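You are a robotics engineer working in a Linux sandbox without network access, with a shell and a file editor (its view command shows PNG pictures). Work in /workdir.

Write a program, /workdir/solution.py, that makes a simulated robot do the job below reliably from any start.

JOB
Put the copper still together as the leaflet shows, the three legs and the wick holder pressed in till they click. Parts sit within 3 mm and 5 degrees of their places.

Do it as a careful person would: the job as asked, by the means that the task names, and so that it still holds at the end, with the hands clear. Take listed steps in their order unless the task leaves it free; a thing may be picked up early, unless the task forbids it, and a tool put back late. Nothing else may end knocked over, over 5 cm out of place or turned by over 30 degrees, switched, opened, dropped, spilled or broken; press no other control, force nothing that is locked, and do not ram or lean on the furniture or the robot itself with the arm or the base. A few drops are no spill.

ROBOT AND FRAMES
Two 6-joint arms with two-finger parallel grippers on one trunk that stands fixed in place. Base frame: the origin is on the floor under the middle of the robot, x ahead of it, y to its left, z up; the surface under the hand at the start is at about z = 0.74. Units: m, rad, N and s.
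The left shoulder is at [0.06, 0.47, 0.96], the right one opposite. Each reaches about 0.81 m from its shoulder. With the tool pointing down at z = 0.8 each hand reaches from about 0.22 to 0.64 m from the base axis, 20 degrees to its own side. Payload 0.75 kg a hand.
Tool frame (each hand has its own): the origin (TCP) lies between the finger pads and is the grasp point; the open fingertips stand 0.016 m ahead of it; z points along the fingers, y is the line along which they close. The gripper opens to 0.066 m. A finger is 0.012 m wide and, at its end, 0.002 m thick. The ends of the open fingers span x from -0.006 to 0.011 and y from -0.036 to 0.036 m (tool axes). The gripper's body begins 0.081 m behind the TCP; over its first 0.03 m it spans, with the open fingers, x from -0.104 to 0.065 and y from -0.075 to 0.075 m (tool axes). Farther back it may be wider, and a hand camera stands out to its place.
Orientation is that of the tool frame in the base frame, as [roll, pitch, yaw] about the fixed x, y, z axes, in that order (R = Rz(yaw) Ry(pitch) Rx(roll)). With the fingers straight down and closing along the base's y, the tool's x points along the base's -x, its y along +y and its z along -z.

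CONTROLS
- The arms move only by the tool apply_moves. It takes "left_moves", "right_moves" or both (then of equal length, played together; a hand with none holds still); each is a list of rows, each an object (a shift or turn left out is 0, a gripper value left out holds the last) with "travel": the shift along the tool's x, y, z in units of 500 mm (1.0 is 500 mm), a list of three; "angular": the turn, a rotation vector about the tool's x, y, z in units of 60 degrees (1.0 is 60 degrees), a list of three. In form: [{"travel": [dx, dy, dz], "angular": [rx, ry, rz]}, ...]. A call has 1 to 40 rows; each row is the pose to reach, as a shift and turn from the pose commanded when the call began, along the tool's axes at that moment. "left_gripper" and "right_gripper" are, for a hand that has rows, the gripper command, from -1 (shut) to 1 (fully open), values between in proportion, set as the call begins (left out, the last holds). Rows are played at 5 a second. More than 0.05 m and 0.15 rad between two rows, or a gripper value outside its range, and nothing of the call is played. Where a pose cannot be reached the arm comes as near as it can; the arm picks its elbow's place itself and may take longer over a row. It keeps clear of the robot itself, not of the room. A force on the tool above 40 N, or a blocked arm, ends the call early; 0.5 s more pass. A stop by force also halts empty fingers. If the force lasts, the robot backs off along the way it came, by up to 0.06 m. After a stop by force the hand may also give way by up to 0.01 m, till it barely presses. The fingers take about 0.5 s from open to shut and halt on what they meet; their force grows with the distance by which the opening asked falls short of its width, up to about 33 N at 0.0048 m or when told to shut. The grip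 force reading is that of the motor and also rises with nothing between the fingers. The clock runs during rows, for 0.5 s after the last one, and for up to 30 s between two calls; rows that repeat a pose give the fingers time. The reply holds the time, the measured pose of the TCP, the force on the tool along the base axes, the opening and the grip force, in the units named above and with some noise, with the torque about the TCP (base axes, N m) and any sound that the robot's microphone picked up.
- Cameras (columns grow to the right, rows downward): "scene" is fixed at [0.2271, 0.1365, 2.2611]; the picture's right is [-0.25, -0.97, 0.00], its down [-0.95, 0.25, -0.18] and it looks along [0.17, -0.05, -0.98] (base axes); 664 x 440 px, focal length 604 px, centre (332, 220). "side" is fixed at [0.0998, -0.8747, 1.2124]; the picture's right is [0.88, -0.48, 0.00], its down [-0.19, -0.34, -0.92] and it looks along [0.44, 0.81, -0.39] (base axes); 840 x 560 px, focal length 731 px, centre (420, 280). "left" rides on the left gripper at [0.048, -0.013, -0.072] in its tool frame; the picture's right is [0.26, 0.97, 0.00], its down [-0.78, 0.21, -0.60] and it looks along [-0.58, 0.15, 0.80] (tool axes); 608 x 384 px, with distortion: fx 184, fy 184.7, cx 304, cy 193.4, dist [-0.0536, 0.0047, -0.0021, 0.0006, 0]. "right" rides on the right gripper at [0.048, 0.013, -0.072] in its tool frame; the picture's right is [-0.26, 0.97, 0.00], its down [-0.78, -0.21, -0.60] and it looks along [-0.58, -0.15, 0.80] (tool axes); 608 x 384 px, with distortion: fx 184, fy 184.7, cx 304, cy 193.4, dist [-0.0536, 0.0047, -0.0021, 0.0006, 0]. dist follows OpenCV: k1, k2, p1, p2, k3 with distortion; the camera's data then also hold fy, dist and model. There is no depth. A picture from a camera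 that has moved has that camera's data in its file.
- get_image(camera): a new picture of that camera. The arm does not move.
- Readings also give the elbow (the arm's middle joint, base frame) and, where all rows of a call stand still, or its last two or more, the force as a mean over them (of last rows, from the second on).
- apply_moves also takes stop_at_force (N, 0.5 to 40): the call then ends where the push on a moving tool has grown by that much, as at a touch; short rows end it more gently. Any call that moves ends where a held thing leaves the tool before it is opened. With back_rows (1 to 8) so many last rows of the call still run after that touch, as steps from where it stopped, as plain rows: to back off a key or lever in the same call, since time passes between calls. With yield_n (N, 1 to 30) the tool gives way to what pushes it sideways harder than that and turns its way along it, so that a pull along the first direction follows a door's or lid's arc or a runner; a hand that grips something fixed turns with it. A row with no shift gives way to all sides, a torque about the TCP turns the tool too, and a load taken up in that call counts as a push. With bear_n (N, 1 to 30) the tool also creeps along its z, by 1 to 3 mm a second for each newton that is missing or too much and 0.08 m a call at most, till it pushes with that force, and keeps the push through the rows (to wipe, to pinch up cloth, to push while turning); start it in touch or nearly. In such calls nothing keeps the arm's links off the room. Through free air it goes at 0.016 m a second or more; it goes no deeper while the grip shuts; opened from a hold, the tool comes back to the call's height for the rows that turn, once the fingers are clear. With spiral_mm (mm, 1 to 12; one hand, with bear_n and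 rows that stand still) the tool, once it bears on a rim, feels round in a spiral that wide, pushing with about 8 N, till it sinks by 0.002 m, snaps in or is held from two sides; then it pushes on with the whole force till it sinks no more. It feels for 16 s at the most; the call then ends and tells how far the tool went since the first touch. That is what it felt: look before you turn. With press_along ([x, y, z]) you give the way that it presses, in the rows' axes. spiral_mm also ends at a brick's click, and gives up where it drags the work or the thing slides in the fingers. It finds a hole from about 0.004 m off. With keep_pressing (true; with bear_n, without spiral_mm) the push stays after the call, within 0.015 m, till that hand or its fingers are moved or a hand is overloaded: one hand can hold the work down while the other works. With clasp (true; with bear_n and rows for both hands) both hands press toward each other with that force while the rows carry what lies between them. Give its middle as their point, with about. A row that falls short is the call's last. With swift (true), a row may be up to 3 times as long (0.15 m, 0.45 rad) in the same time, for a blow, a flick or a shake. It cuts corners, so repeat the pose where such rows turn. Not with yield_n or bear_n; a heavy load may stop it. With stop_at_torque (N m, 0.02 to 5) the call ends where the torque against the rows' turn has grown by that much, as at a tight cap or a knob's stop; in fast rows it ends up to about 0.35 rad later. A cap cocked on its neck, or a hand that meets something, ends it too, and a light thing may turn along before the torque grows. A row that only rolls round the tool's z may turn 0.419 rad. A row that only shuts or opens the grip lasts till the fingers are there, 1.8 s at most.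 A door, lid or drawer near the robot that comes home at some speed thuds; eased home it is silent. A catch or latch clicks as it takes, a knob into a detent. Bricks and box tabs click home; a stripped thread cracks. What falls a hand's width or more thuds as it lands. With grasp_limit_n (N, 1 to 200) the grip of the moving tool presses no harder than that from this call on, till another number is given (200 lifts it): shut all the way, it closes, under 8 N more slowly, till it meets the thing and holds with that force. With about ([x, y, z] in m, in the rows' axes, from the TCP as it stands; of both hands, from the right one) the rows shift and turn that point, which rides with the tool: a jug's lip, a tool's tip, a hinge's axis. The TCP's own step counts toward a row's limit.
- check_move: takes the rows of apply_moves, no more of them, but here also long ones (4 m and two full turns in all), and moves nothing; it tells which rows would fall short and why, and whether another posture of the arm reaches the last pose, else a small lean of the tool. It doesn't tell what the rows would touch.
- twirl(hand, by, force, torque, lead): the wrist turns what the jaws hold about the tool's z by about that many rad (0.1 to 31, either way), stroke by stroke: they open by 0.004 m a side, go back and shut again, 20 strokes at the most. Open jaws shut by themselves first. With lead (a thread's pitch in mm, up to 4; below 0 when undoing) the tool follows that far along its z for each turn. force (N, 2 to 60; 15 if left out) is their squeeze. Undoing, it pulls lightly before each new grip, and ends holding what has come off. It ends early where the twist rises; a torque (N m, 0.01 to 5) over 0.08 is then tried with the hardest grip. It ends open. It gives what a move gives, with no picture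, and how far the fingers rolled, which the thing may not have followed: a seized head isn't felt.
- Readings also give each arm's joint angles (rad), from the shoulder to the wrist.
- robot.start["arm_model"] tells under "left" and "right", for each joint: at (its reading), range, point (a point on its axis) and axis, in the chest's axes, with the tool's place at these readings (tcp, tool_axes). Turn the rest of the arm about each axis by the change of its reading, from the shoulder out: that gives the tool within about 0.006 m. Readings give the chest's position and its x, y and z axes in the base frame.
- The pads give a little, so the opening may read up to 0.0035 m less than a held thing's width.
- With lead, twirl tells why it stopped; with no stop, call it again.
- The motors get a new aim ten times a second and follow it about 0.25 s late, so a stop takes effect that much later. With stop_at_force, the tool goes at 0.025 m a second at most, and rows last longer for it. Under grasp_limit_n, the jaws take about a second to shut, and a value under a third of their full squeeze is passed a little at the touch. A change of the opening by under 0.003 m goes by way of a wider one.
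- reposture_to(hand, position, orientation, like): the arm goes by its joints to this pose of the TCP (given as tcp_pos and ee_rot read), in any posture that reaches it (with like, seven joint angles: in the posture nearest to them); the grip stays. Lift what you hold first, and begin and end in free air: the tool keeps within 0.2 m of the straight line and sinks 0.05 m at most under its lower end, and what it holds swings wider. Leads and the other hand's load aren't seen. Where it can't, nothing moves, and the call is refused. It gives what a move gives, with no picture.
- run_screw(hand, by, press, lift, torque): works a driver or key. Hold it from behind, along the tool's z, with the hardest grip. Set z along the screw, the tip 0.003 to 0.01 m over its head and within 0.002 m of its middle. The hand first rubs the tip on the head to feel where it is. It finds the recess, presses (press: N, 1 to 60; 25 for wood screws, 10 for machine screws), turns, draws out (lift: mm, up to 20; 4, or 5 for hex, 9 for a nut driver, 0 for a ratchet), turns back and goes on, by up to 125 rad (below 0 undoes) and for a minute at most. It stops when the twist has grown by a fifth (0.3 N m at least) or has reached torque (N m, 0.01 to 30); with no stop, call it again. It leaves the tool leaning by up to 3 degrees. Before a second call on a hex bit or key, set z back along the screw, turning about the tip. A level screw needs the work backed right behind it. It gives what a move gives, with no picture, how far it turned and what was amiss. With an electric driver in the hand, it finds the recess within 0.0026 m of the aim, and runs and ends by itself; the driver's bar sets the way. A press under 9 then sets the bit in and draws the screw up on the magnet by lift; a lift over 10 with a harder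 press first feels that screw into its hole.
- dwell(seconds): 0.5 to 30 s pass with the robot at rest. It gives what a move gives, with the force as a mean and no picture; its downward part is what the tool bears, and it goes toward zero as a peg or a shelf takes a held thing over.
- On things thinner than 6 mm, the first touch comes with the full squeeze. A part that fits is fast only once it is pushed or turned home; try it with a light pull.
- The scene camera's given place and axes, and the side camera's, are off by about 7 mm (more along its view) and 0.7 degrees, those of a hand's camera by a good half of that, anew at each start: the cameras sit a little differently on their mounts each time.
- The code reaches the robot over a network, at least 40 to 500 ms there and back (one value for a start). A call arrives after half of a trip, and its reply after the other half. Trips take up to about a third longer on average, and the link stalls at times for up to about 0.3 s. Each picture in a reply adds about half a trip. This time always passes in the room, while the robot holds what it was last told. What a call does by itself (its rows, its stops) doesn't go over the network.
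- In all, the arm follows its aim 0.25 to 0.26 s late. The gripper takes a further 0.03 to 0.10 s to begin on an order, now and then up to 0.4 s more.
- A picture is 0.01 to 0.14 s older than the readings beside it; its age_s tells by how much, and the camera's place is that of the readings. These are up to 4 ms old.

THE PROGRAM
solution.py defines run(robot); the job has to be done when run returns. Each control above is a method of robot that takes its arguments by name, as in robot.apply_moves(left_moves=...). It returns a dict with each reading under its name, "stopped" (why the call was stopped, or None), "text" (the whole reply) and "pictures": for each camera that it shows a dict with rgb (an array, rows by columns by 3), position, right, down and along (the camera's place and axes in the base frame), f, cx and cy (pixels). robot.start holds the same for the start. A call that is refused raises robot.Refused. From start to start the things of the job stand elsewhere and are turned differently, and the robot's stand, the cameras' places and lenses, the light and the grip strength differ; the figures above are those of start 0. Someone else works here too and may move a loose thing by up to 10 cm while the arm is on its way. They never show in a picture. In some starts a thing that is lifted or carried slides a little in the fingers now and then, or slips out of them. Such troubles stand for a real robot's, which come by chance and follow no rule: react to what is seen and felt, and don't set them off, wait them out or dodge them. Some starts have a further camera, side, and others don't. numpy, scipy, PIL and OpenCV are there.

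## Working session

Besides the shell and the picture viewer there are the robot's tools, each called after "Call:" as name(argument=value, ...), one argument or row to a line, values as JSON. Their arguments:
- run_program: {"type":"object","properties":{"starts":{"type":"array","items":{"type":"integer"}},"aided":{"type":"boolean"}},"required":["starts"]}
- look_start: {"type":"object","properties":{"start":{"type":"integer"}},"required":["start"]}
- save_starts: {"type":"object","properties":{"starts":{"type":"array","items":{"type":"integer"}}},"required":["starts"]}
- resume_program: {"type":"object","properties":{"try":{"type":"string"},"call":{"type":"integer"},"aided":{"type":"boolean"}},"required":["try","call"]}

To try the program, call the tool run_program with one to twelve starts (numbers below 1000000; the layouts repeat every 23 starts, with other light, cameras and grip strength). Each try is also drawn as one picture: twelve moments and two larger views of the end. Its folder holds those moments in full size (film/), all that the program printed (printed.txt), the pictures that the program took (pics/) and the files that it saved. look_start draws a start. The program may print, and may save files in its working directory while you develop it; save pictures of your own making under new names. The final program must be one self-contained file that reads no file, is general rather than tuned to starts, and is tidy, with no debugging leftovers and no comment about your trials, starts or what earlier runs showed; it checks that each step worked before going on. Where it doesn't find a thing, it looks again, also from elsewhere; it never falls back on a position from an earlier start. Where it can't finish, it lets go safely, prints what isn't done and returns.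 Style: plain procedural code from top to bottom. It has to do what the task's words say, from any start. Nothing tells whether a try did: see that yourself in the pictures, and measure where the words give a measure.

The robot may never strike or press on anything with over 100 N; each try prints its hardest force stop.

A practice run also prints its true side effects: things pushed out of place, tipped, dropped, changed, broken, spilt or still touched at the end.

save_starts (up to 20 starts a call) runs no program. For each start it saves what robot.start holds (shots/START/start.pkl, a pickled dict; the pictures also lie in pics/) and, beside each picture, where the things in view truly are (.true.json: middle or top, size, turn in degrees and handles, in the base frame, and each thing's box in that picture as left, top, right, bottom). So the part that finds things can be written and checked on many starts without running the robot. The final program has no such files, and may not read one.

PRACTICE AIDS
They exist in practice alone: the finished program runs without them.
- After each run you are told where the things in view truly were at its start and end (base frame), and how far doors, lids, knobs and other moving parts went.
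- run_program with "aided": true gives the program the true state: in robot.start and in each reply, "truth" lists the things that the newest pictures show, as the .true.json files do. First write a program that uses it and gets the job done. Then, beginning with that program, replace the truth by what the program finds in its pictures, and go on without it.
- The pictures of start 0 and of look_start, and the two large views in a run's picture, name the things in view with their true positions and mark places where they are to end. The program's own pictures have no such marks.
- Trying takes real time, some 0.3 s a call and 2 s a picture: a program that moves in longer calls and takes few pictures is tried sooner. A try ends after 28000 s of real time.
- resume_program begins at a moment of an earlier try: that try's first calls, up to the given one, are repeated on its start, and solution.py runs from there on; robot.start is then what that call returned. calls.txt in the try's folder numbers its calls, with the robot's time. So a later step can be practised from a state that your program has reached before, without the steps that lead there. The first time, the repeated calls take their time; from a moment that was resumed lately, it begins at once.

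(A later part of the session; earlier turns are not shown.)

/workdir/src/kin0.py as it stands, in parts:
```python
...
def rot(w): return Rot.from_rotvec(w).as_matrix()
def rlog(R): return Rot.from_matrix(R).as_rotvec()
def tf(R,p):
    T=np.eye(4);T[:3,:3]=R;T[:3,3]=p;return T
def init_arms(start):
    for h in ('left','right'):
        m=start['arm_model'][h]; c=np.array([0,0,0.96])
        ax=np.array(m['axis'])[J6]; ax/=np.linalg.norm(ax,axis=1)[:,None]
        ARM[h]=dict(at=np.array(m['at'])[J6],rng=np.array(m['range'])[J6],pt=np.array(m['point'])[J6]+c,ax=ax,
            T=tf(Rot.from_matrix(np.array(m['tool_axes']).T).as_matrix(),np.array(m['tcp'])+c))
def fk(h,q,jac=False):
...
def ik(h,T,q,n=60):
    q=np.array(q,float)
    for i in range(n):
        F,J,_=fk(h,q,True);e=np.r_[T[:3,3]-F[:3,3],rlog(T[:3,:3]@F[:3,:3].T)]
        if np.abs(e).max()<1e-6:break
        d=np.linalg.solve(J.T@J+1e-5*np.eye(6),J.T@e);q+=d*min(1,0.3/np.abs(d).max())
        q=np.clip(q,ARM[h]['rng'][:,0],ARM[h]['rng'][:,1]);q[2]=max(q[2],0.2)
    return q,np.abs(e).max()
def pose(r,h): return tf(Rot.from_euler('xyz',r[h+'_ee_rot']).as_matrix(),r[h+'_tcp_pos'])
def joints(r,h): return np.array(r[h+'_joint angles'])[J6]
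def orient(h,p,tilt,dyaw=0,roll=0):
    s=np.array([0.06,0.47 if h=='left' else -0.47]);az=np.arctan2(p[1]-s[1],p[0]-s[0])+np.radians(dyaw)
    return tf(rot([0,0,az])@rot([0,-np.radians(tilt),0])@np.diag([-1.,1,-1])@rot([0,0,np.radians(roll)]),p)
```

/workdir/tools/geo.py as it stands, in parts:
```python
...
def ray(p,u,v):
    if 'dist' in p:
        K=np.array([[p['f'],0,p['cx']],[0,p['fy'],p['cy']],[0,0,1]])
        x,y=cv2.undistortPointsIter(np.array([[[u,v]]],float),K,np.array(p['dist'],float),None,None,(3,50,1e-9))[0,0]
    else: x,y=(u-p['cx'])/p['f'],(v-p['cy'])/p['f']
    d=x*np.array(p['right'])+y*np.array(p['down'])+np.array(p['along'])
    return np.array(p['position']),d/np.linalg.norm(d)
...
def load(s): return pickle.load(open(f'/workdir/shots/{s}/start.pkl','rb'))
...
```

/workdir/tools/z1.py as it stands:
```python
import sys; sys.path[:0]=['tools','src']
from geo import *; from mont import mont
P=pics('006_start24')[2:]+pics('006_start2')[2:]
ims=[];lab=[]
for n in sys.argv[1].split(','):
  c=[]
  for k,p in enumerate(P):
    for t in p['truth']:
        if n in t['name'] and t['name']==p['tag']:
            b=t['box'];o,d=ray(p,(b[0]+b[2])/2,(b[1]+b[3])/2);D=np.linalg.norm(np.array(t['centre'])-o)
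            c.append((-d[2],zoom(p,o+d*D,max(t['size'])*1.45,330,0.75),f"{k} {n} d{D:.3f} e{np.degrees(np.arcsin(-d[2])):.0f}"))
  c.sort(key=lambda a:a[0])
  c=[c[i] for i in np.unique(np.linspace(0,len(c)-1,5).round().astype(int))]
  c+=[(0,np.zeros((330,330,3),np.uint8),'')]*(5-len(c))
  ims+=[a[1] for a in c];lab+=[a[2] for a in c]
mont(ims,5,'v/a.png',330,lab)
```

View /workdir/v/b.png

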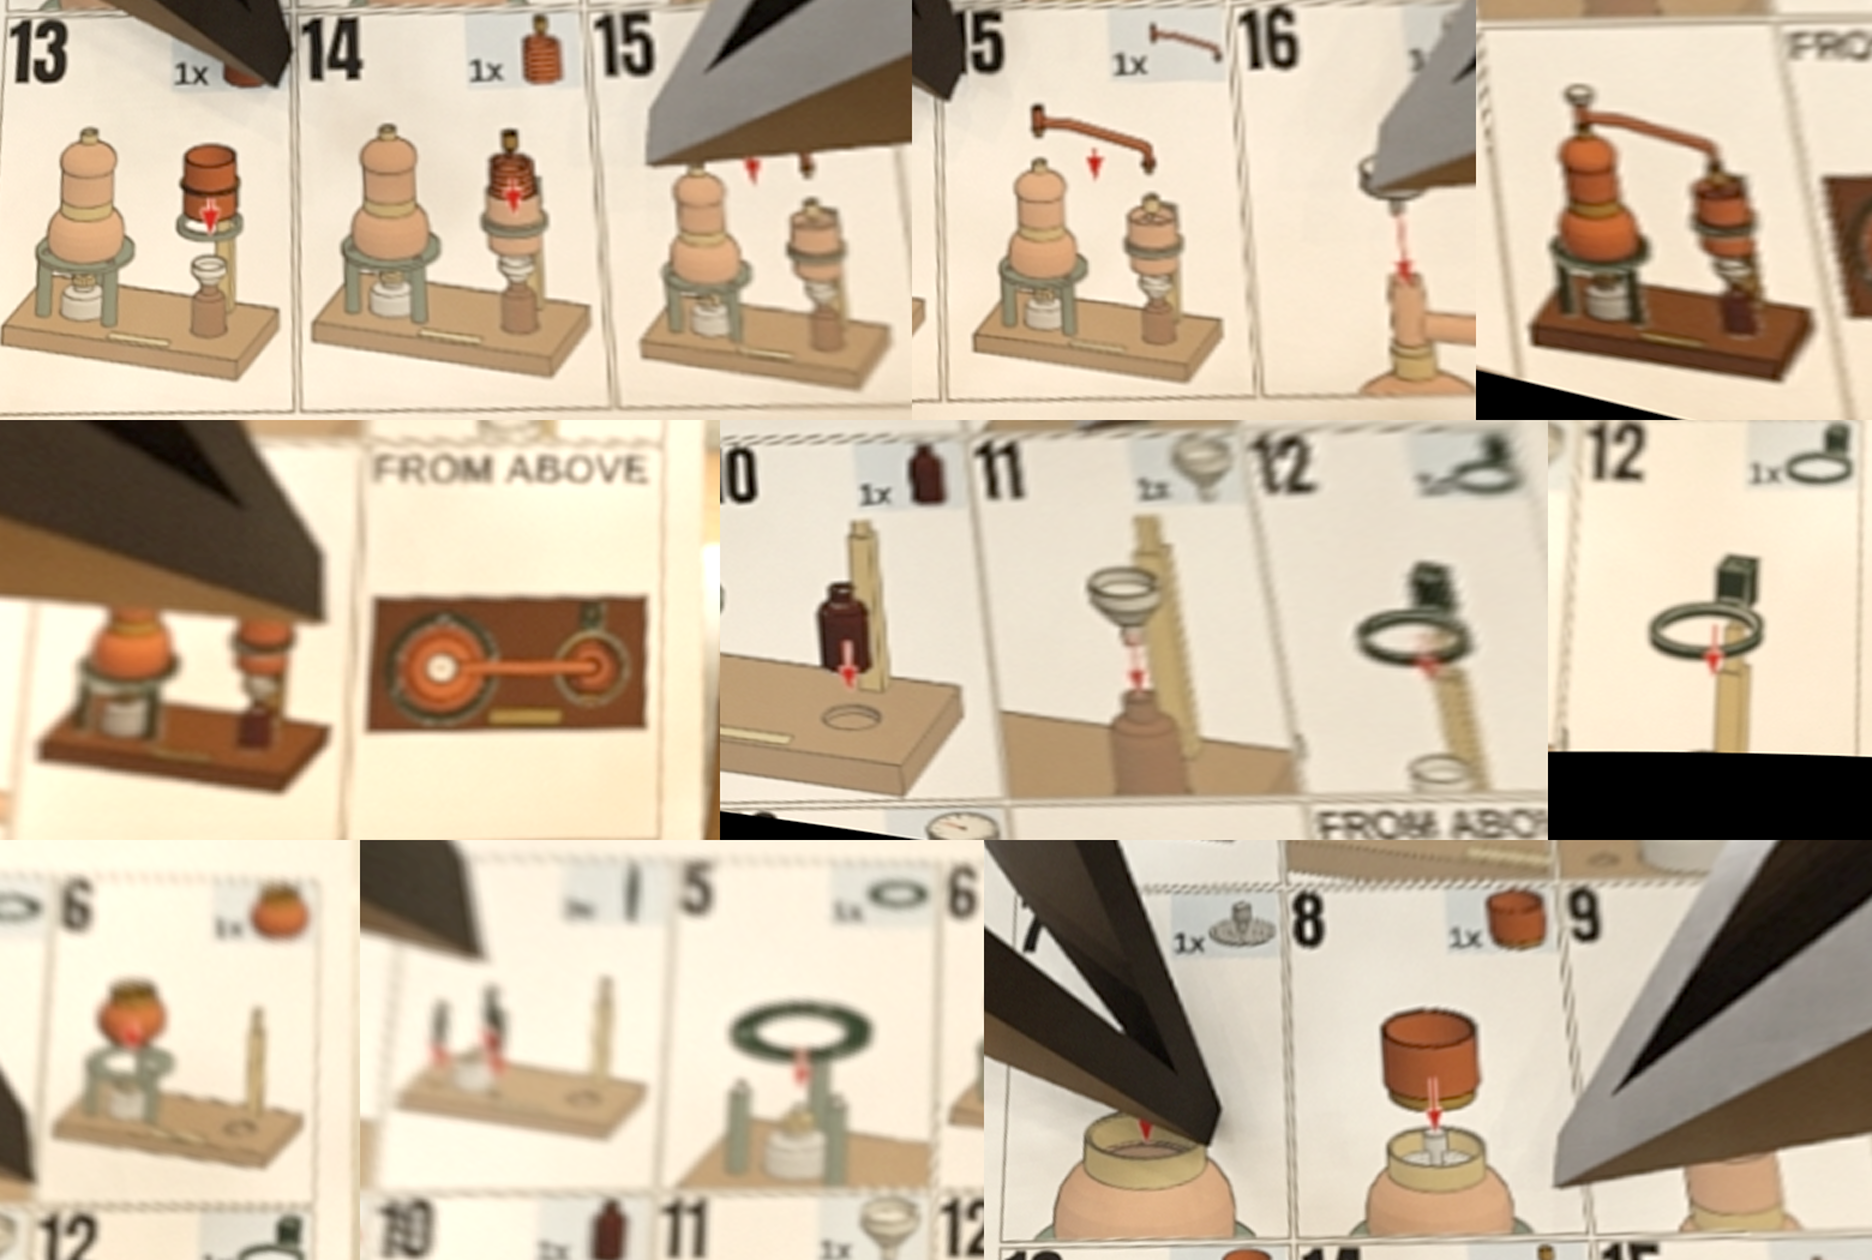

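```bash
cd /workdir; python3 - <<'E'
s=open('tools/z1.py').read()
s=s.replace("b=t['box'];o,d=ray(p,(b[0]+b[2])/2,(b[1]+b[3])/2);D=np.linalg.norm(np.array(t['centre'])-o)","o=p['position'];d=np.array(t['centre'])-o;D=np.linalg.norm(d);d/=D")
s=s.replace("*1.45,330","*1.3+0.015,300").replace("330","300")
open('tools/z1.py','w').write(s)
E
python3 tools/z1.py "copper pot,onion,funnel,cooling pot,coil,bracket" && cp v/a.png v/b.png;  python3 tools/z1.py burner,wick,thermo,grid,column && echo ok
```

```text
ok
```

View /workdir/v/a.png

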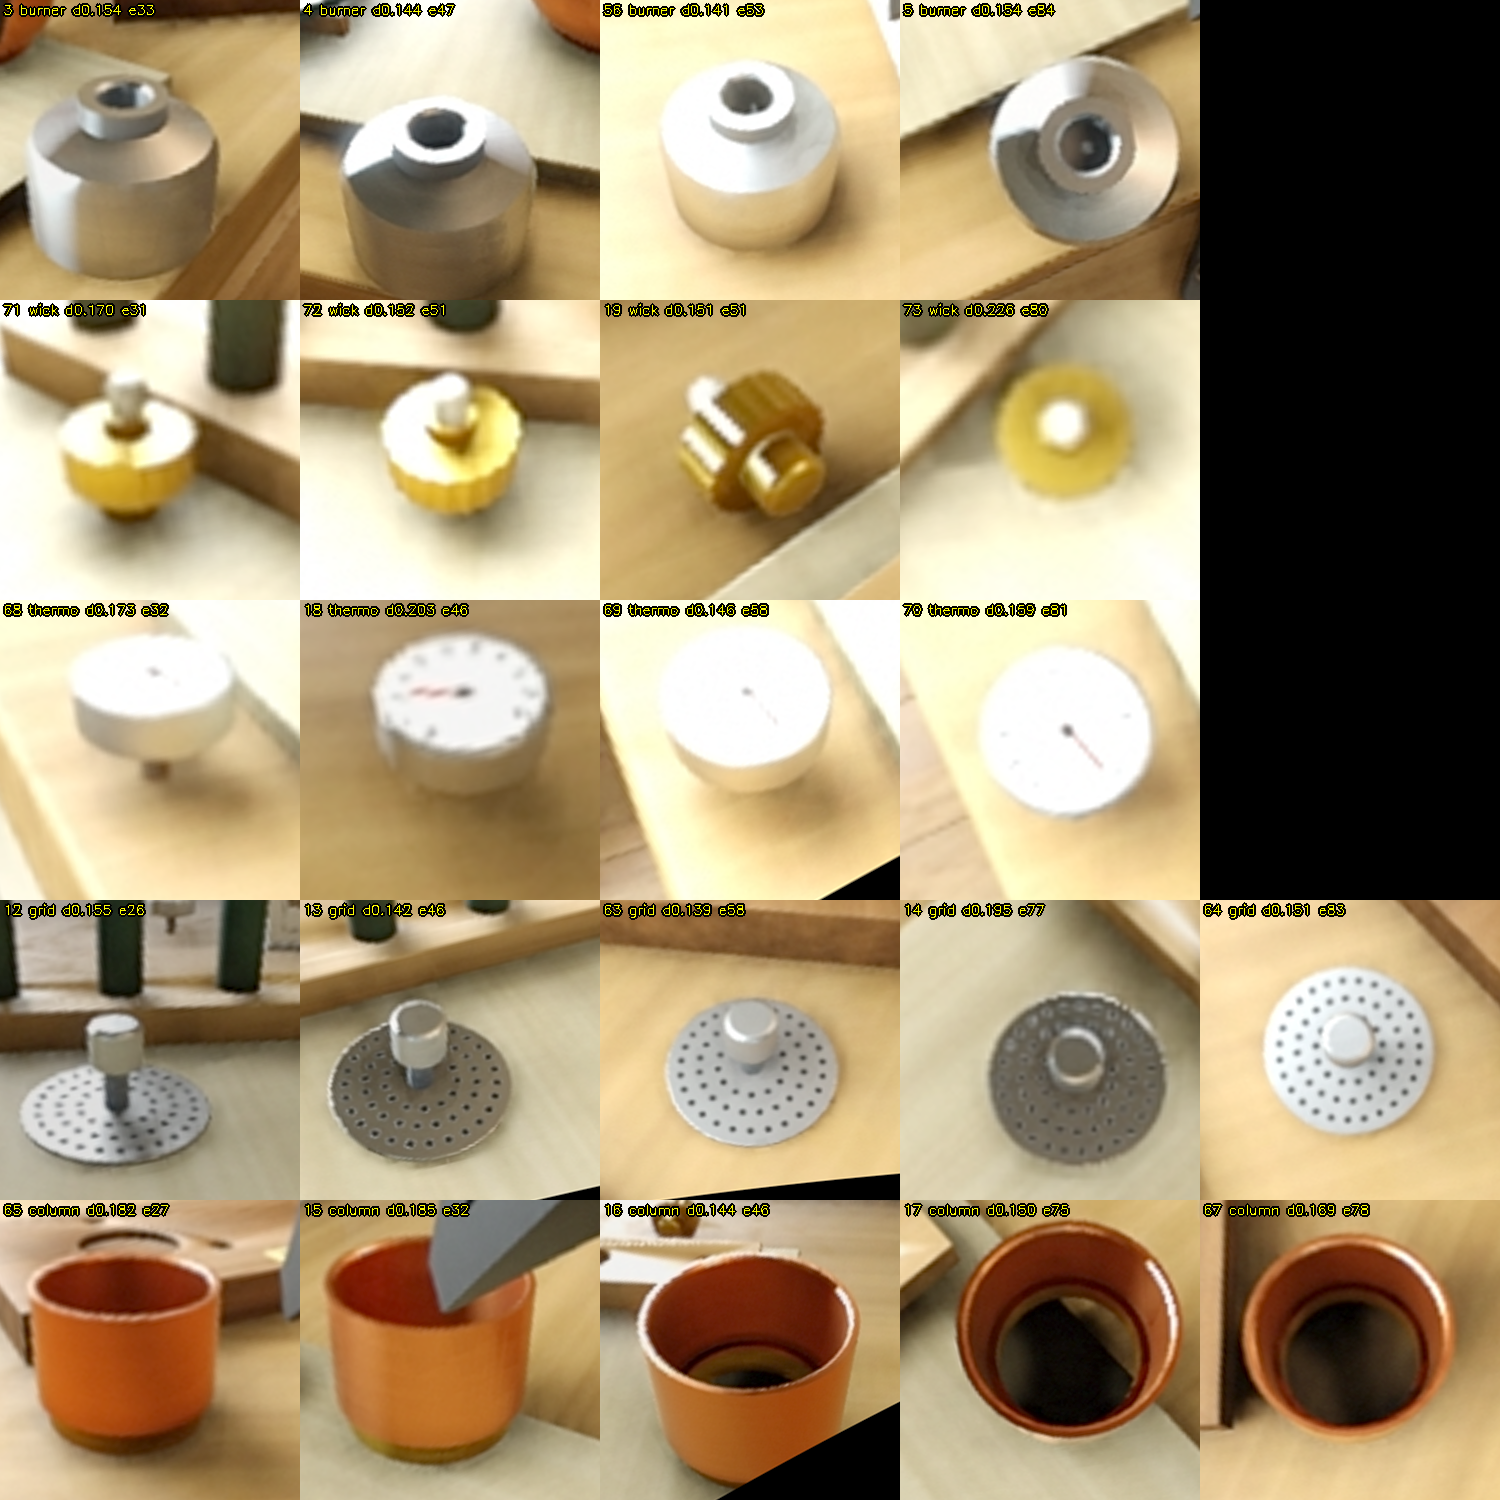

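View /workdir/v/b.png

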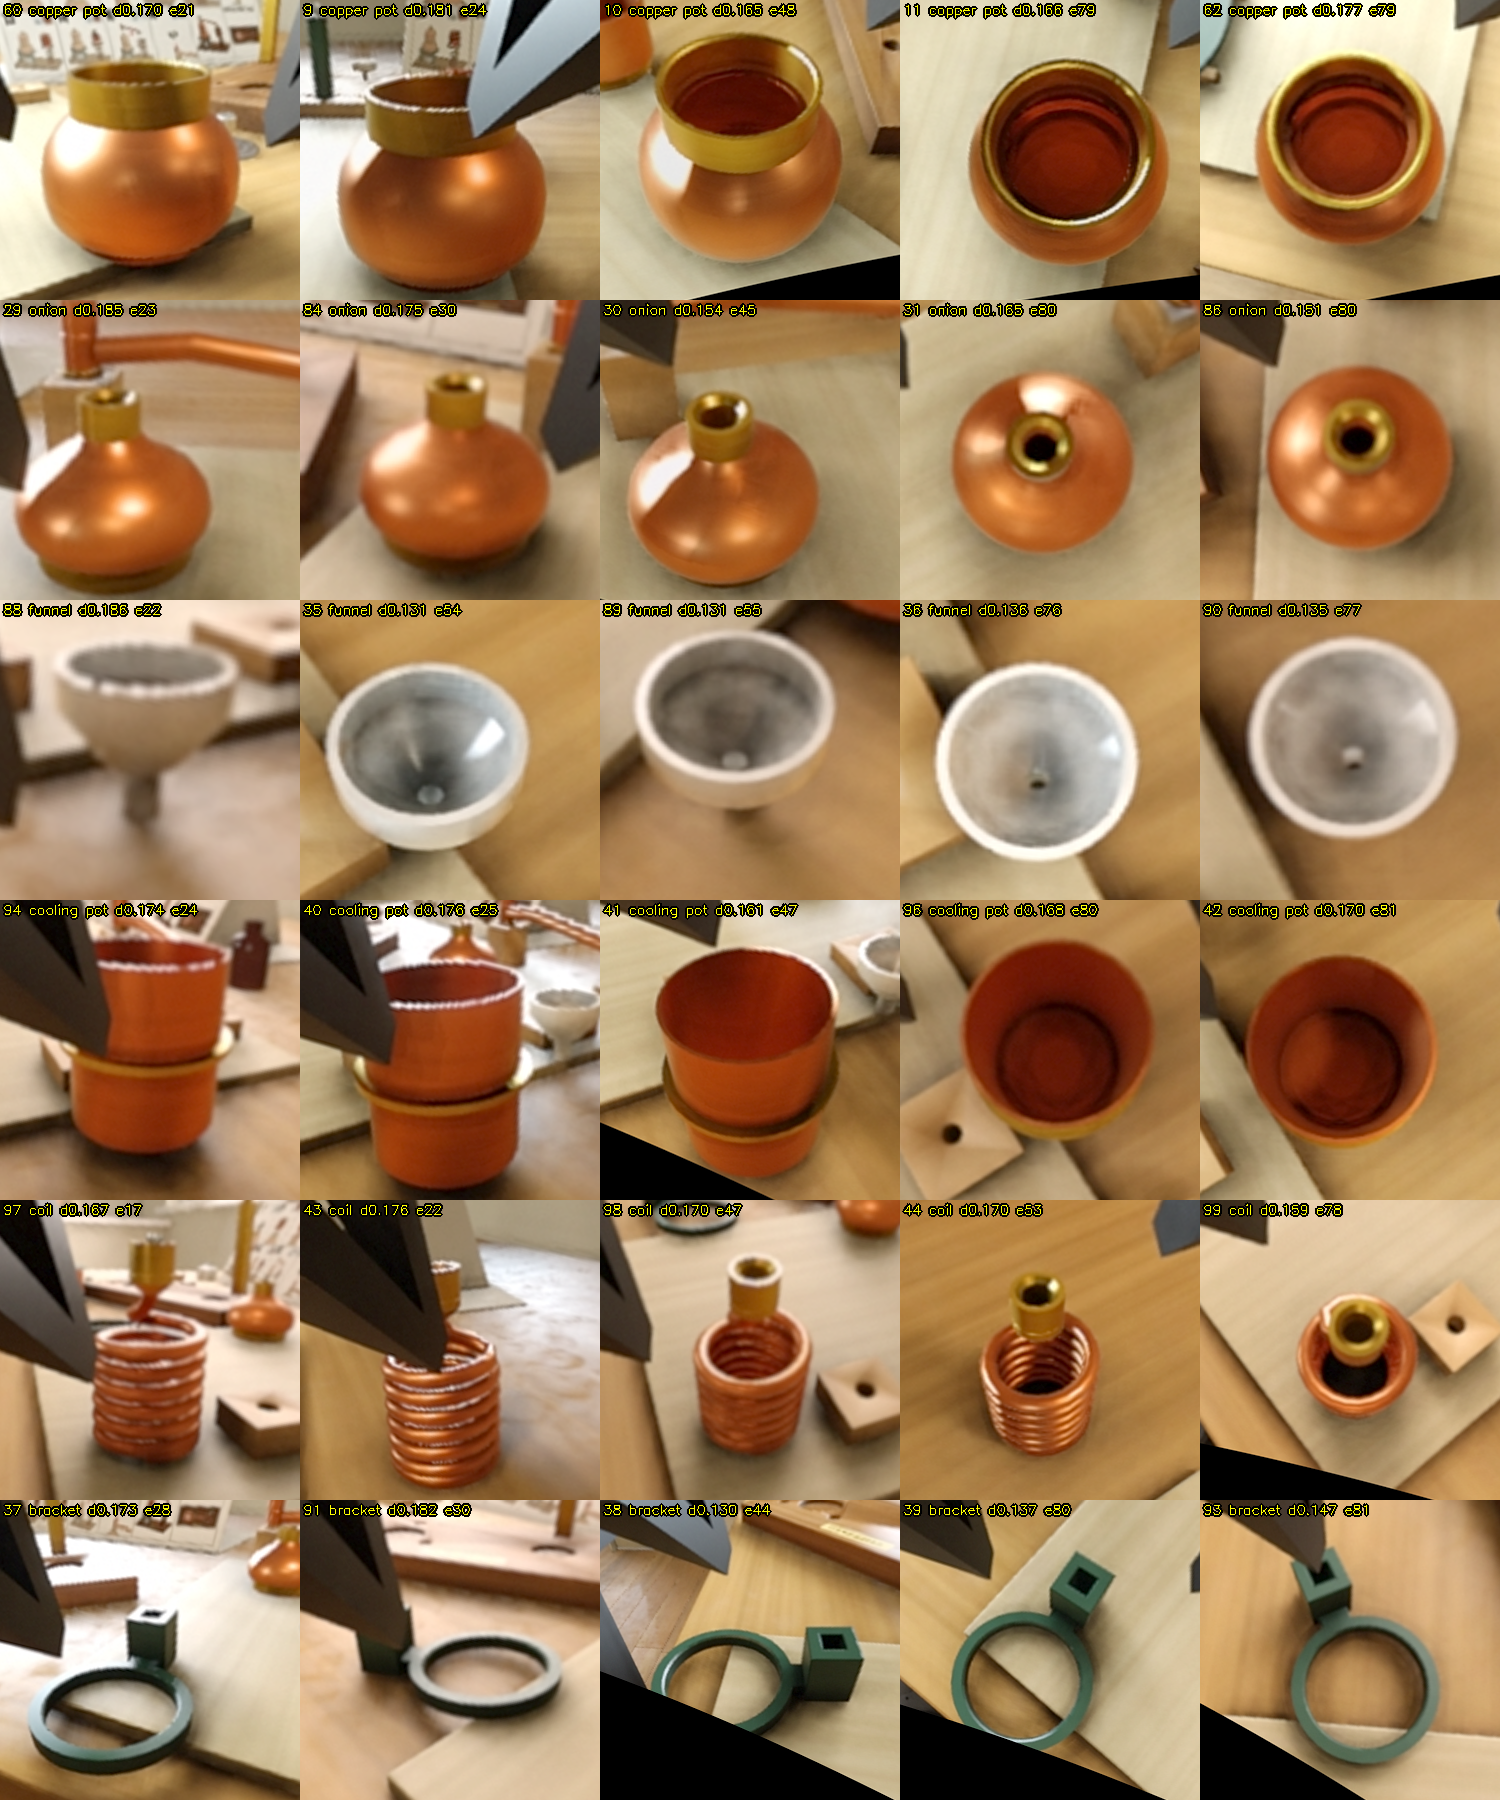

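```bash
cd /workdir; cat > tools/j1.py <<'E'
import sys; sys.path[:0]=['tools','src']
from geo import *; from kin0 import *
np.set_printoptions(precision=1)
for run,s in (('006_start24',24),('006_start2',2)):
  init_arms(load(s));L=pickle.load(open(f'runs/{run}/log.pkl','rb'))
  for h in ('left','right'):
    prev=None;D=[];E=[];Q=[];FK=[]
    for l in L:
        if l['kind']!='move' or l['h']!=h: continue
        qm=joints(l['r'],h);qc,e=ik(h,l['cmd'],qm)
        F=fk(h,qm);T=pose(l['r'],h);FK.append(np.r_[T[:3,3]-F[:3,3],rlog(T[:3,:3]@F[:3,:3].T)])
        if prev is not None and e<1e-5 and abs(qm[4])>0.3: D.append(qc-prev);E.append(qm-qc);Q.append(qm)
        prev=qc
    D=np.array(D);E=np.array(E)*1e3;FK=np.array(FK)*1e3
    print(run,h,len(D),'fk err',FK.mean(0),FK.std(0))
    for j in range(6):
        p=D[:,j]>0.06;m=D[:,j]<-0.06
        print('  j',j,'pos',p.sum(),E[p,j].mean().round(1),E[p,j].std().round(1),'neg',m.sum(),E[m,j].mean().round(1),E[m,j].std().round(1))
E
python3 tools/j1.py 2>&1 | grep -v -i -E "warn|ret"
```

```text
006_start24 left 70 fk err [ 0.1 -0.   0.1  0.1 -0.3 -0. ] [0.2 0.3 0.3 0.9 1.  1.1]
  j 0 pos 11 -1.2 3.6 neg 10 0.6 6.0
  j 1 pos 33 -20.1 15.9 neg 32 17.1 20.5
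  j 2 pos 29 -10.6 8.0 neg 38 0.7 11.0
  j 3 pos 24 -15.3 26.8 neg 24 4.0 17.7
  j 4 pos 37 17.6 8.1 neg 31 20.3 9.0
  j 5 pos 26 -6.6 25.4 neg 24 18.0 29.2
006_start24 right 79 fk err [ 0.  -0.  -0.1 -0.2  0.1  0.1] [0.3 0.3 0.4 0.8 1.  1. ]
  j 0 pos 13 -4.4 3.8 neg 10 0.5 6.0
  j 1 pos 36 -9.7 9.7 neg 31 22.4 13.6
  j 2 pos 31 -8.1 10.4 neg 42 4.8 11.7
  j 3 pos 26 -1.8 14.8 neg 31 9.8 13.5
  j 4 pos 37 10.4 7.9 neg 33 13.5 8.6
  j 5 pos 31 -11.2 14.6 neg 27 5.8 17.0
006_start2 left 79 fk err [ 0.1  0.   0.  -0.1 -0.1  0.1] [0.3 0.3 0.3 0.9 1.  1.3]
  j 0 pos 15 -0.5 3.8 neg 8 0.8 4.0
  j 1 pos 34 -41.7 33.0 neg 34 -1.5 30.7
  j 2 pos 32 -22.8 20.8 neg 41 -27.1 29.9
  j 3 pos 26 -35.5 83.5 neg 28 4.0 49.4
  j 4 pos 38 59.1 34.8 neg 37 51.4 28.6
  j 5 pos 28 -3.8 64.8 neg 28 40.4 95.3
006_start2 right 72 fk err [-0.1 -0.  -0.  -0.2  0.   0.2] [0.3 0.3 0.3 0.8 1.  1. ]
  j 0 pos 10 -4.7 3.0 neg 12 -1.0 3.4
  j 1 pos 32 -4.4 11.4 neg 29 24.9 13.3
  j 2 pos 29 -10.6 9.8 neg 37 -0.1 18.2
  j 3 pos 22 2.3 9.6 neg 28 14.8 12.5
  j 4 pos 33 10.3 8.9 neg 29 17.2 4.5
  j 5 pos 26 -12.4 12.8 neg 24 -1.0 10.8
```

```bash
cd /workdir; cat > src/exp3.py <<'E'
LOG=[];CMD={};S={}
def play(robot,h,Ts,tag='',**kw):
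    I=np.linalg.inv(CMD[h]);rows=[]
    for T in Ts:
        D=I@T;rows.append(dict(travel=list(D[:3,3]/0.5),angular=list(rlog(D[:3,:3])/np.radians(60))))
    r=robot.apply_moves(**{h+'_moves':rows},**kw);CMD[h]=Ts[-1];S['r']=r
    LOG.append(dict(kind='move',h=h,cmd=Ts[-1],r=r,tag=tag))
    if r['stopped']:print('STOP',r['stopped'])
    return r
def line(T0,T):
    d=T[:3,3]-T0[:3,3];w=rlog(T[:3,:3]@T0[:3,:3].T)
    n=int(max(1,np.ceil(np.linalg.norm(d)/0.04),np.ceil(np.linalg.norm(w)/0.13)))
    return [tf(rot(w*k/n)@T0[:3,:3],T0[:3,3]+d*k/n) for k in range(1,n+1)]
def go(robot,h,T,tag='',**kw): return play(robot,h,line(CMD[h],T)+[T],tag,**kw)
def snap(robot,c,tag=''):
    g=robot.get_image(camera=c);LOG.append(dict(kind='pic',cam=c,g=g,r=S['r'],tag=tag))
def run(robot):
    r=robot.start;init_arms(r);S['r']=r
    for h in ('left','right'): CMD[h]=pose(r,h)
    go(robot,'right',orient('right',[0.2,-0.65,1.1],0))
    go(robot,'left',orient('left',[0.3,0.45,1.0],0))
    snap(robot,'scene');snap(robot,'side')
    b=[t for t in LOG[-2]['g']['truth'] if t['name']=='still base'][0];c=np.array(b['centre'])+rot([0,0,np.radians(b['yaw'])])@[-0.07,0,0]
    h='left';T=orient(h,[c[0],c[1],0.95],25);go(robot,h,T);T=T.copy();T[2,3]=0.84;go(robot,h,T)
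    for k in range(4): play(robot,h,[T]*5,'wait')
    q0=ik(h,T,joints(S['r'],h))[0]
    for j in range(6):
        a=0.006 if j<3 else 0.012
        seq=[2,4,6,5,4,3,2,1,0,-1,-2,-4,-6,-5,-4,-3,-2,-1,0]
        for i,s in enumerate(seq):
            q=q0.copy();q[j]+=a*s;play(robot,h,[fk(h,q)],f'j{j}')
            if i in (2,5,8,12,15,18): snap(robot,h,f'j{j}')
    for k in range(6):
        rng=np.random.default_rng(k);q=q0+rng.choice([-1,1],6)*0.04;go(robot,h,fk(h,q),'away')
        amp=np.array([0.012,0.03,0.03,0.03,0.03,0.03]);n=6 if k<3 else 12
        rows=[fk(h,q0+amp*(-1)**i*(1-i/n)) for i in range(n)]
        play(robot,h,line(CMD[h],rows[0])[:-1]+rows+[fk(h,q0)],'dither');snap(robot,h,'dither')
    pickle.dump(LOG,open('log.pkl','wb'))
E
cat src/kin0.py src/exp3.py > solution.py
```

```text
(no output)
```

Call:
run_program(
  starts=[3,27],
  aided=true,
)

```text
start 3: the program crashed; ended at 129 s after 162 calls; force stops 0; side effects: none; picture: runs/007_start3/film.png
truly, at the start (base frame, m): still base middle [0.482, 0.042, 0.827], turned -89.0 degrees; spirit burner middle [0.698, 0.476, 0.759], turned -173.0 degrees; pot ring middle [0.375, 0.412, 0.759], turned -90.0 degrees; copper pot middle [0.335, 0.045, 0.775], turned 122.0 degrees; herb grid middle [0.356, 0.169, 0.753], turned -63.0 degrees; herb column middle [0.499, 0.222, 0.77], turned 93.0 degrees; onion head middle [0.454, -0.446, 0.766], turned -154.0 degrees; catch bottle middle [0.481, -0.142, 0.778], turned 113.0 degrees; porcelain funnel middle [0.415, -0.266, 0.766], turned 126.0 degrees; cooler bracket middle [0.275, -0.147, 0.759], turned -179.0 degrees; cooling pot middle [0.672, -0.252, 0.779], turned 8.0 degrees; cooling coil middle [0.338, -0.255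, 0.792], turned -129.0 degrees; swan neck pipe middle [0.595, -0.255, 0.787], turned -90.0 degrees; thermometer middle [0.295, 0.315, 0.751], turned -29.0 degrees; wick holder middle [0.665, 0.407, 0.754], turned 146.0 degrees; stand leg middle [0.59, 0.445, 0.793], turned -90.0 degrees
truly, at the end (base frame, m): still base middle [0.482, 0.042, 0.827], turned -89.0 degrees; spirit burner middle [0.698, 0.476, 0.759], turned -173.0 degrees; pot ring middle [0.375, 0.412, 0.759], turned -90.0 degrees; copper pot middle [0.335, 0.045, 0.775], turned 122.0 degrees; herb grid middle [0.356, 0.169, 0.753], turned -63.0 degrees; herb column middle [0.499, 0.222, 0.77], turned 93.0 degrees; onion head middle [0.454, -0.446, 0.766], turned -154.0 degrees; catch bottle middle [0.481, -0.142, 0.778], turned 113.0 degrees; porcelain funnel middle [0.415, -0.266, 0.766], turned 126.0 degrees; cooler bracket middle [0.275, -0.147, 0.759], turned -179.0 degrees; cooling pot middle [0.672, -0.252, 0.779], turned 8.0 degrees; cooling coil middle [0.338, -0.255, 0.792], turned -129.0 degrees; swan neck pipe middle [0.595, -0.255, 0.787], turned -90.0 degrees; thermometer middle [0.295, 0.315, 0.751], turned -29.0 degrees; wick holder middle [0.665, 0.407, 0.754], turned 146.0 degrees; stand leg middle [0.59, 0.445, 0.793], turned -90.0 degrees
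Traceback (most recent call last):
  File "solution.py", line 73, in run
    play(robot,h,line(CMD[h],rows[0])[:-1]+rows+[fk(h,q0)],'dither');snap(robot,h,'dither')
    ~~~~^^^^^^^^^^^^^^^^^^^^^^^^^^^^^^^^^^^^^^^^^^^^^^^^^^^^^^^^^^^^
  File "solution.py", line 42, in play
    r=robot.apply_moves(**{h+'_moves':rows},**kw);CMD[h]=Ts[-1];S['r']=r
Refused: row 3 steps farther than a row can; nothing moved

start 27: the program crashed; ended at 123 s after 162 calls; force stops 0; side effects: none; picture: runs/007_start27/film.png
truly, at the start (base frame, m): still base middle [0.538, 0.029, 0.827], turned -91.0 degrees; spirit burner middle [0.711, 0.327, 0.759], turned 87.0 degrees; pot ring middle [0.356, 0.428, 0.759], turned -90.0 degrees; copper pot middle [0.334, 0.277, 0.783], turned 42.0 degrees; herb grid middle [0.33, 0.158, 0.753], turned -164.0 degrees; herb column middle [0.442, 0.253, 0.771], turned 102.0 degrees; onion head middle [0.414, -0.169, 0.774], turned -122.0 degrees; catch bottle middle [0.31, -0.237, 0.778], turned 98.0 degrees; porcelain funnel middle [0.443, -0.401, 0.758], turned 82.0 degrees; cooler bracket middle [0.356, 0.002, 0.755], turned -114.0 degrees; cooling pot middle [0.677, -0.215, 0.779], turned 76.0 degrees; cooling coil middle [0.359, -0.405, 0.788], turned -159.0 degrees; swan neck pipe middle [0.595, -0.255, 0.787], turned -90.0 degrees; thermometer middle [0.53, 0.475, 0.759], turned 97.0 degrees; wick holder middle [0.688, 0.383, 0.754], turned -76.0 degrees; stand leg middle [0.572, 0.461, 0.793], turned -90.0 degrees
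truly, at the end (base frame, m): still base middle [0.538, 0.029, 0.827], turned -91.0 degrees; spirit burner middle [0.711, 0.327, 0.759], turned 87.0 degrees; pot ring middle [0.356, 0.428, 0.759], turned -90.0 degrees; copper pot middle [0.334, 0.277, 0.783], turned 42.0 degrees; herb grid middle [0.33, 0.158, 0.753], turned -164.0 degrees; herb column middle [0.442, 0.253, 0.771], turned 102.0 degrees; onion head middle [0.414, -0.169, 0.774], turned -122.0 degrees; catch bottle middle [0.31, -0.237, 0.778], turned 98.0 degrees; porcelain funnel middle [0.443, -0.401, 0.758], turned 82.0 degrees; cooler bracket middle [0.356, 0.002, 0.755], turned -114.0 degrees; cooling pot middle [0.677, -0.215, 0.779], turned 76.0 degrees; cooling coil middle [0.359, -0.405, 0.788], turned -159.0 degrees; swan neck pipe middle [0.595, -0.255, 0.787], turned -90.0 degrees; thermometer middle [0.53, 0.475, 0.759], turned 97.0 degrees; wick holder middle [0.688, 0.383, 0.754], turned -76.0 degrees; stand leg middle [0.572, 0.461, 0.793], turned -90.0 degrees
Traceback (most recent call last):
  File "solution.py", line 73, in run
    play(robot,h,line(CMD[h],rows[0])[:-1]+rows+[fk(h,q0)],'dither');snap(robot,h,'dither')
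    ~~~~^^^^^^^^^^^^^^^^^^^^^^^^^^^^^^^^^^^^^^^^^^^^^^^^^^^^^^^^^^^^
  File "solution.py", line 42, in play
    r=robot.apply_moves(**{h+'_moves':rows},**kw);CMD[h]=Ts[-1];S['r']=r
Refused: row 3 steps farther than a row can; nothing moved
```

```bash
cd /workdir; python3 - <<'E'
s=open('src/exp3.py').read()
s=s.replace("def run(robot):","def run(robot):\n    try: main(robot)\n    finally: pickle.dump(LOG,open('log.pkl','wb'))\ndef main(robot):")
s=s.replace("amp=np.array([0.012,0.03,0.03,0.03,0.03,0.03])","amp=np.array([0.008,0.02,-0.015,0.02,0.01,0.02])")
s=s.replace("            if i in (2,5,8,12,15,18): snap(robot,h,f'j{j}')","            if i in (2,8,12,18): snap(robot,h,f'j{j}')")
open('src/exp3.py','w').write(s)
E
cat src/kin0.py src/exp3.py > solution.py
```

```text
(no output)
```

Call:
run_program(
  starts=[27],
  aided=true,
)

```text
start 27: the program ran to its end; ended at 145 s after 166 calls; force stops 0; side effects: none; picture: runs/008_start27/film.png
truly, at the start (base frame, m): still base middle [0.538, 0.029, 0.827], turned -91.0 degrees; spirit burner middle [0.711, 0.327, 0.759], turned 87.0 degrees; pot ring middle [0.356, 0.428, 0.759], turned -90.0 degrees; copper pot middle [0.334, 0.277, 0.783], turned 42.0 degrees; herb grid middle [0.33, 0.158, 0.753], turned -164.0 degrees; herb column middle [0.442, 0.253, 0.771], turned 102.0 degrees; onion head middle [0.414, -0.169, 0.774], turned -122.0 degrees; catch bottle middle [0.31, -0.237, 0.778], turned 98.0 degrees; porcelain funnel middle [0.443, -0.401, 0.758], turned 82.0 degrees; cooler bracket middle [0.356, 0.002, 0.755], turned -114.0 degrees; cooling pot middle [0.677, -0.215, 0.779], turned 76.0 degrees; cooling coil middle [0.359, -0.405, 0.788], turned -159.0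 degrees; swan neck pipe middle [0.595, -0.255, 0.787], turned -90.0 degrees; thermometer middle [0.53, 0.475, 0.759], turned 97.0 degrees; wick holder middle [0.688, 0.383, 0.754], turned -76.0 degrees; stand leg middle [0.572, 0.461, 0.793], turned -90.0 degrees
truly, at the end (base frame, m): still base middle [0.538, 0.029, 0.827], turned -91.0 degrees; spirit burner middle [0.711, 0.327, 0.759], turned 87.0 degrees; pot ring middle [0.356, 0.428, 0.759], turned -90.0 degrees; copper pot middle [0.334, 0.277, 0.783], turned 42.0 degrees; herb grid middle [0.33, 0.158, 0.753], turned -164.0 degrees; herb column middle [0.442, 0.253, 0.771], turned 102.0 degrees; onion head middle [0.414, -0.169, 0.774], turned -122.0 degrees; catch bottle middle [0.31, -0.237, 0.778], turned 98.0 degrees; porcelain funnel middle [0.443, -0.401, 0.758], turned 82.0 degrees; cooler bracket middle [0.356, 0.002, 0.755], turned -114.0 degrees; cooling pot middle [0.677, -0.215, 0.779], turned 76.0 degrees; cooling coil middle [0.359, -0.405, 0.788], turned -159.0 degrees; swan neck pipe middle [0.595, -0.255, 0.787], turned -90.0 degrees; thermometer middle [0.53, 0.475, 0.759], turned 97.0 degrees; wick holder middle [0.688, 0.383, 0.754], turned -76.0 degrees; stand leg middle [0.572, 0.461, 0.793], turned -90.0 degrees
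```

```bash
cd /workdir; cat > tools/j2.py <<'E'
import sys,glob; sys.path[:0]=['tools','src']
from geo import *; from kin0 import *
np.set_printoptions(precision=1,linewidth=200)
init_arms(load(27));L=pickle.load(open(sorted(glob.glob('runs/*start27/log.pkl'))[-1],'rb'));h='left'
M=[l for l in L if l['kind']=='move' and l['h']==h]
def Q(l):
    qm=ik(h,pose(l['r'],h),joints(l['r'],h))[0];return ik(h,l['cmd'],qm)[0],qm
q0=[Q(l)[0] for l in M if l['tag']=='wait'][0];print(q0)
for l in M:
    if not l['tag'].startswith('j'): qc,qm=Q(l);print(l['tag'],l['r']['clock'],(qm-qc)*1e3,(pose(l['r'],h)-l['cmd'])[:3,3]*1e3,l['r']['left_wrist_force'])
for j in range(6):
    A=np.array([Q(l) for l in M if l['tag']==f'j{j}'])-q0
    print(j,'cmd',A[:,0,j]*1e3);print('  got',A[:,1,j]*1e3)
E
python3 tools/j2.py
```

```text
[ 0.7  0.7  1.2  0.   0.7 -0. ]
 6.5 [-5.6  5.5  0.4 17.9  3.3 -9.7] [-0.7 -2.1 -1.4] [6.7, -1.1, 2.1]
 10.0 [ -5.7 -12.6  22.   12.4 -15.   -6.3] [-0.7  2.3  0.5] [-9.1, 6.8, -2.2]
 11.4 [ -5.   -9.4  -7.3  15.1   8.2 -10.1] [ 2.1 -0.3  7.7] [1.1, -1.1, 3.1]
wait 13.0 [ -5.1  -9.8  -5.2  15.2   6.4 -10.3] [ 1.9 -0.1  7.3] [1.3, -0.8, 2.8]
wait 14.7 [-4.5 -8.2 -6.3 14.7  7.9 -9.4] [ 1.6 -0.3  6.6] [0.2, -0.4, 1.9]
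wait 16.3 [ -4.4  -8.4  -3.2  16.    7.1 -12.1] [0.9 0.  5.7] [1.9, -1.6, 2.2]
wait 17.9 [ -4.4  -9.   -0.5  16.    4.8 -12.1] [0.6 0.2 5.2] [2.1, -1.0, 2.6]
away 120.7 [  0.4 -10.   -3.2   8.7   4.8   4. ] [ 0.4 -2.1  6.7] [2.1, 0.1, 2.5]
dither 123.0 [ 1.4 29.3 -0.1  9.   0.1 -5.3] [ -4.2   0.7 -17.7] [4.2, -2.4, -2.3]
away 124.4 [ 4.9 -7.6 -4.3  6.6  5.9 -3.2] [-1.  -3.9  5.5] [2.0, -1.8, 2.7]
dither 126.4 [ 1.3 27.5  0.7  7.8  3.2 -2.7] [ -4.5   1.2 -17.1] [-0.5, 0.6, -2.5]
away 127.9 [-1.8 41.9 -7.5 14.2 14.2 -9.3] [ -3.6   2.2 -24.9] [2.0, -2.8, -3.9]
dither 130.1 [ 1.5  2.4 -3.4  9.3 -0.7 -8.2] [-0.6 -2.2 -0.2] [-1.7, 1.6, 0.4]
away 131.5 [-2.2 38.3 -0.7  9.8 13.1 -6.4] [ -4.1   3.7 -25.1] [1.4, -0.5, -3.6]
dither 135.0 [ 1.   3.4 -2.9 11.6 -0.2 -6.7] [-0.9 -2.  -1. ] [0.8, 0.4, -0.8]
away 136.4 [ 0.4 -8.  -6.3  7.1 -6.  -1.8] [ 2.7 -3.8  7.2] [0.7, 0.3, 1.3]
dither 139.9 [ 0.8 27.8 -5.1  7.2  6.7 -3.5] [ -3.4   0.8 -15.5] [3.1, -2.6, -2.3]
away 141.1 [ -4.9  -4.7  -1.5  14.5  16.  -17. ] [-0.7  1.9  2.1] [-6.9, 6.9, 1.7]
dither 144.4 [-0.2 34.6 -5.9 13.5  4.6 -6.4] [ -3.8   0.8 -19.2] [9.8, -7.6, -1.8]
0 cmd [ 12.  24.  36.  30.  24.  18.  12.   6.  -0.  -6. -12. -24. -36. -30. -24. -18. -12.  -6.   0.]
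  got [  9.8  23.6  33.   33.4  27.3  24.9  16.   10.7   3.   -1.3  -7.4 -17.4 -27.6 -27.9 -22.5 -18.7 -12.1  -7.7   0.8]
1 cmd [ 12.  24.  36.  30.  24.  18.  12.   6.  -0.  -6. -12. -24. -36. -30. -24. -18. -12.  -6.   0.]
  got [ 3.8 16.7 33.1 32.8 32.3 32.7 33.6 33.  31.6 31.2 25.6 18.7  4.5  3.9  3.7  2.5  2.3  2.1  2. ]
2 cmd [ 12.  24.  36.  30.  24.  18.  12.   6.  -0.  -6. -12. -24. -36. -30. -24. -18. -12.  -6.  -0.]
  got [  3.2  11.4  23.   22.4  21.4  16.7  13.4   5.3   0.6  -8.5 -17.2 -20.4 -37.3 -35.5 -32.4 -24.1 -20.3 -16.4  -7. ]
3 cmd [ 24.  48.  72.  60.  48.  36.  24.  12.   0. -12. -24. -48. -72. -60. -48. -36. -24. -12.   0.]
  got [ 26.8  56.1  78.9  70.3  63.6  48.4  41.   28.5  10.2   5.9 -10.1 -33.  -56.  -45.  -35.2 -29.8 -23.3  -2.4   5.9]
4 cmd [ 24.  48.  72.  60.  48.  36.  24.  12.   0. -12. -24. -48. -72. -60. -48. -36. -24. -12.   0.]
  got [ 18.7  49.1  65.2  69.1  57.3  44.9  32.3  21.9  11.8  -1.9 -13.2 -36.3 -60.5 -62.6 -51.  -43.5 -24.8 -12.4  -3.4]
5 cmd [ 24.  48.  72.  60.  48.  36.  24.  12.  -0. -12. -24. -48. -72. -60. -48. -36. -24. -12.  -0.]
  got [ 10.5  41.3  58.9  57.3  56.5  39.1  17.2  11.5  -0.7 -11.3 -25.5 -44.2 -70.7 -67.7 -59.9 -50.8 -28.4 -17.7 -10. ]
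```

```bash
cd /workdir; cat >> tools/j2.py <<'E'
print()
for l in [l for l in M if l['tag'] in('j5',)][::1]:
    qc,qm=Q(l);_,J,_=fk(h,qm,True);r=l['r'];print((qm-qc)*1e3,(pose(r,h)-l['cmd'])[:3,3]*1e3,r['left_wrist_force'],np.round(J.T@np.r_[r['left_wrist_force'],r['left_wrist_torque']],2).tolist())
E
python3 tools/j2.py | tail -19
```

```text
[  0.1   7.3  -3.4  10.8   6.3 -13.5] [-1.7 -0.6 -3.7] [-6.1, 5.0, -0.7] [-0.07, 1.19, 2.43, -0.09, 1.28, -0.06]
[-0.4  7.1 -2.9 12.8  5.1 -6.7] [-1.6 -0.6 -3.7] [0.1, -1.1, 0.8] [0.51, -0.36, -0.3, 0.16, 0.01, 0.01]
[  0.1   8.   -5.   11.9   7.8 -13.1] [-1.7 -0.8 -3.7] [-0.2, -0.1, -0.2] [0.14, 0.19, 0.16, -0.05, 0.1, -0.05]
[-0.2  7.  -2.4 13.5  4.2 -2.7] [-1.7 -0.8 -3.7] [2.5, -2.0, 1.1] [0.02, -0.79, -1.09, 0.04, -0.41, 0.02]
[ 0.1  7.3 -3.2  8.9  4.9  8.5] [-1.4 -0.5 -3.7] [-3.3, 2.8, 0.2] [-0.13, 0.19, 1.01, 0.05, 0.54, 0.05]
[ 0.3  7.1 -3.2  6.8  5.9  3.1] [-1.4 -0.3 -3.6] [-2.8, 2.3, -0.1] [-0.02, 0.58, 1.2, -0.07, 0.74, -0.05]
[-0.1  7.6 -4.4 13.7  6.7 -6.8] [-1.7 -0.9 -3.6] [1.7, -1.8, 0.8] [0.27, -0.53, -0.76, -0.03, -0.25, -0.07]
[-0.5  7.9 -4.9 12.3  7.1 -0.5] [-1.4 -0.6 -3.6] [-3.0, 2.9, -0.3] [-0.29, 0.48, 1.15, -0.03, 0.57, 0.03]
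[ 0.3  8.  -5.2  8.9  7.5 -0.7] [-1.4 -0.6 -3.6] [-3.5, 2.3, 0.3] [0.17, 0.24, 1.06, 0.07, 0.64, 0.03]
[ 0.3  7.6 -5.   9.7  4.8  0.7] [-1.1 -1.  -3.2] [-1.5, 1.6, 0.7] [-0.22, -0.2, 0.36, 0.04, 0.29, 0.05]
[ 0.3  7.4 -4.7  8.   4.6 -1.5] [-1.  -0.8 -3.2] [2.0, -1.0, 0.7] [-0.29, -0.65, -0.87, -0.05, -0.42, 0.02]
[ 0.4  7.5 -4.4  7.5  4.1  3.8] [-1.  -0.8 -3.3] [2.0, -0.8, 0.6] [-0.36, -0.57, -0.79, -0.09, -0.38, -0.01]
[ 0.9  8.2 -6.   9.5  6.6  1.3] [-1.4 -1.2 -3.4] [1.3, 0.0, 0.2] [-0.47, -0.2, -0.33, -0.18, -0.16, -0.04]
[ 0.5  8.  -5.2 11.1  6.2 -7.7] [-1.5 -1.1 -3.5] [-5.7, 3.4, -0.4] [0.53, 0.82, 1.9, 0.09, 1.0, -0.03]
[  0.4   8.1  -5.7  11.5   7.8 -11.9] [-1.6 -1.  -3.5] [-5.6, 3.5, 0.0] [0.43, 0.62, 1.8, 0.06, 1.01, -0.03]
[ -0.6   7.4  -3.9  16.4   5.  -14.8] [-1.6 -1.1 -3.5] [1.1, -1.3, 0.3] [0.21, -0.14, -0.37, 0.0, -0.08, -0.02]
[-0.2  8.4 -6.  11.2  7.1 -4.4] [-1.2 -0.8 -3.5] [1.1, -1.4, 1.3] [0.27, -0.79, -0.78, 0.07, -0.21, -0.0]
[ 0.2  7.7 -4.5  9.6  4.2 -5.7] [-1.1 -0.9 -3.4] [-0.7, 1.5, -0.1] [-0.45, 0.07, 0.3, -0.09, 0.1, -0.0]
[  0.1   7.7  -4.4  10.1   4.1 -10. ] [-1.1 -0.9 -3.4] [-0.7, 0.6, 0.5] [-0.03, -0.34, -0.05, 0.0, -0.02, 0.0]
```

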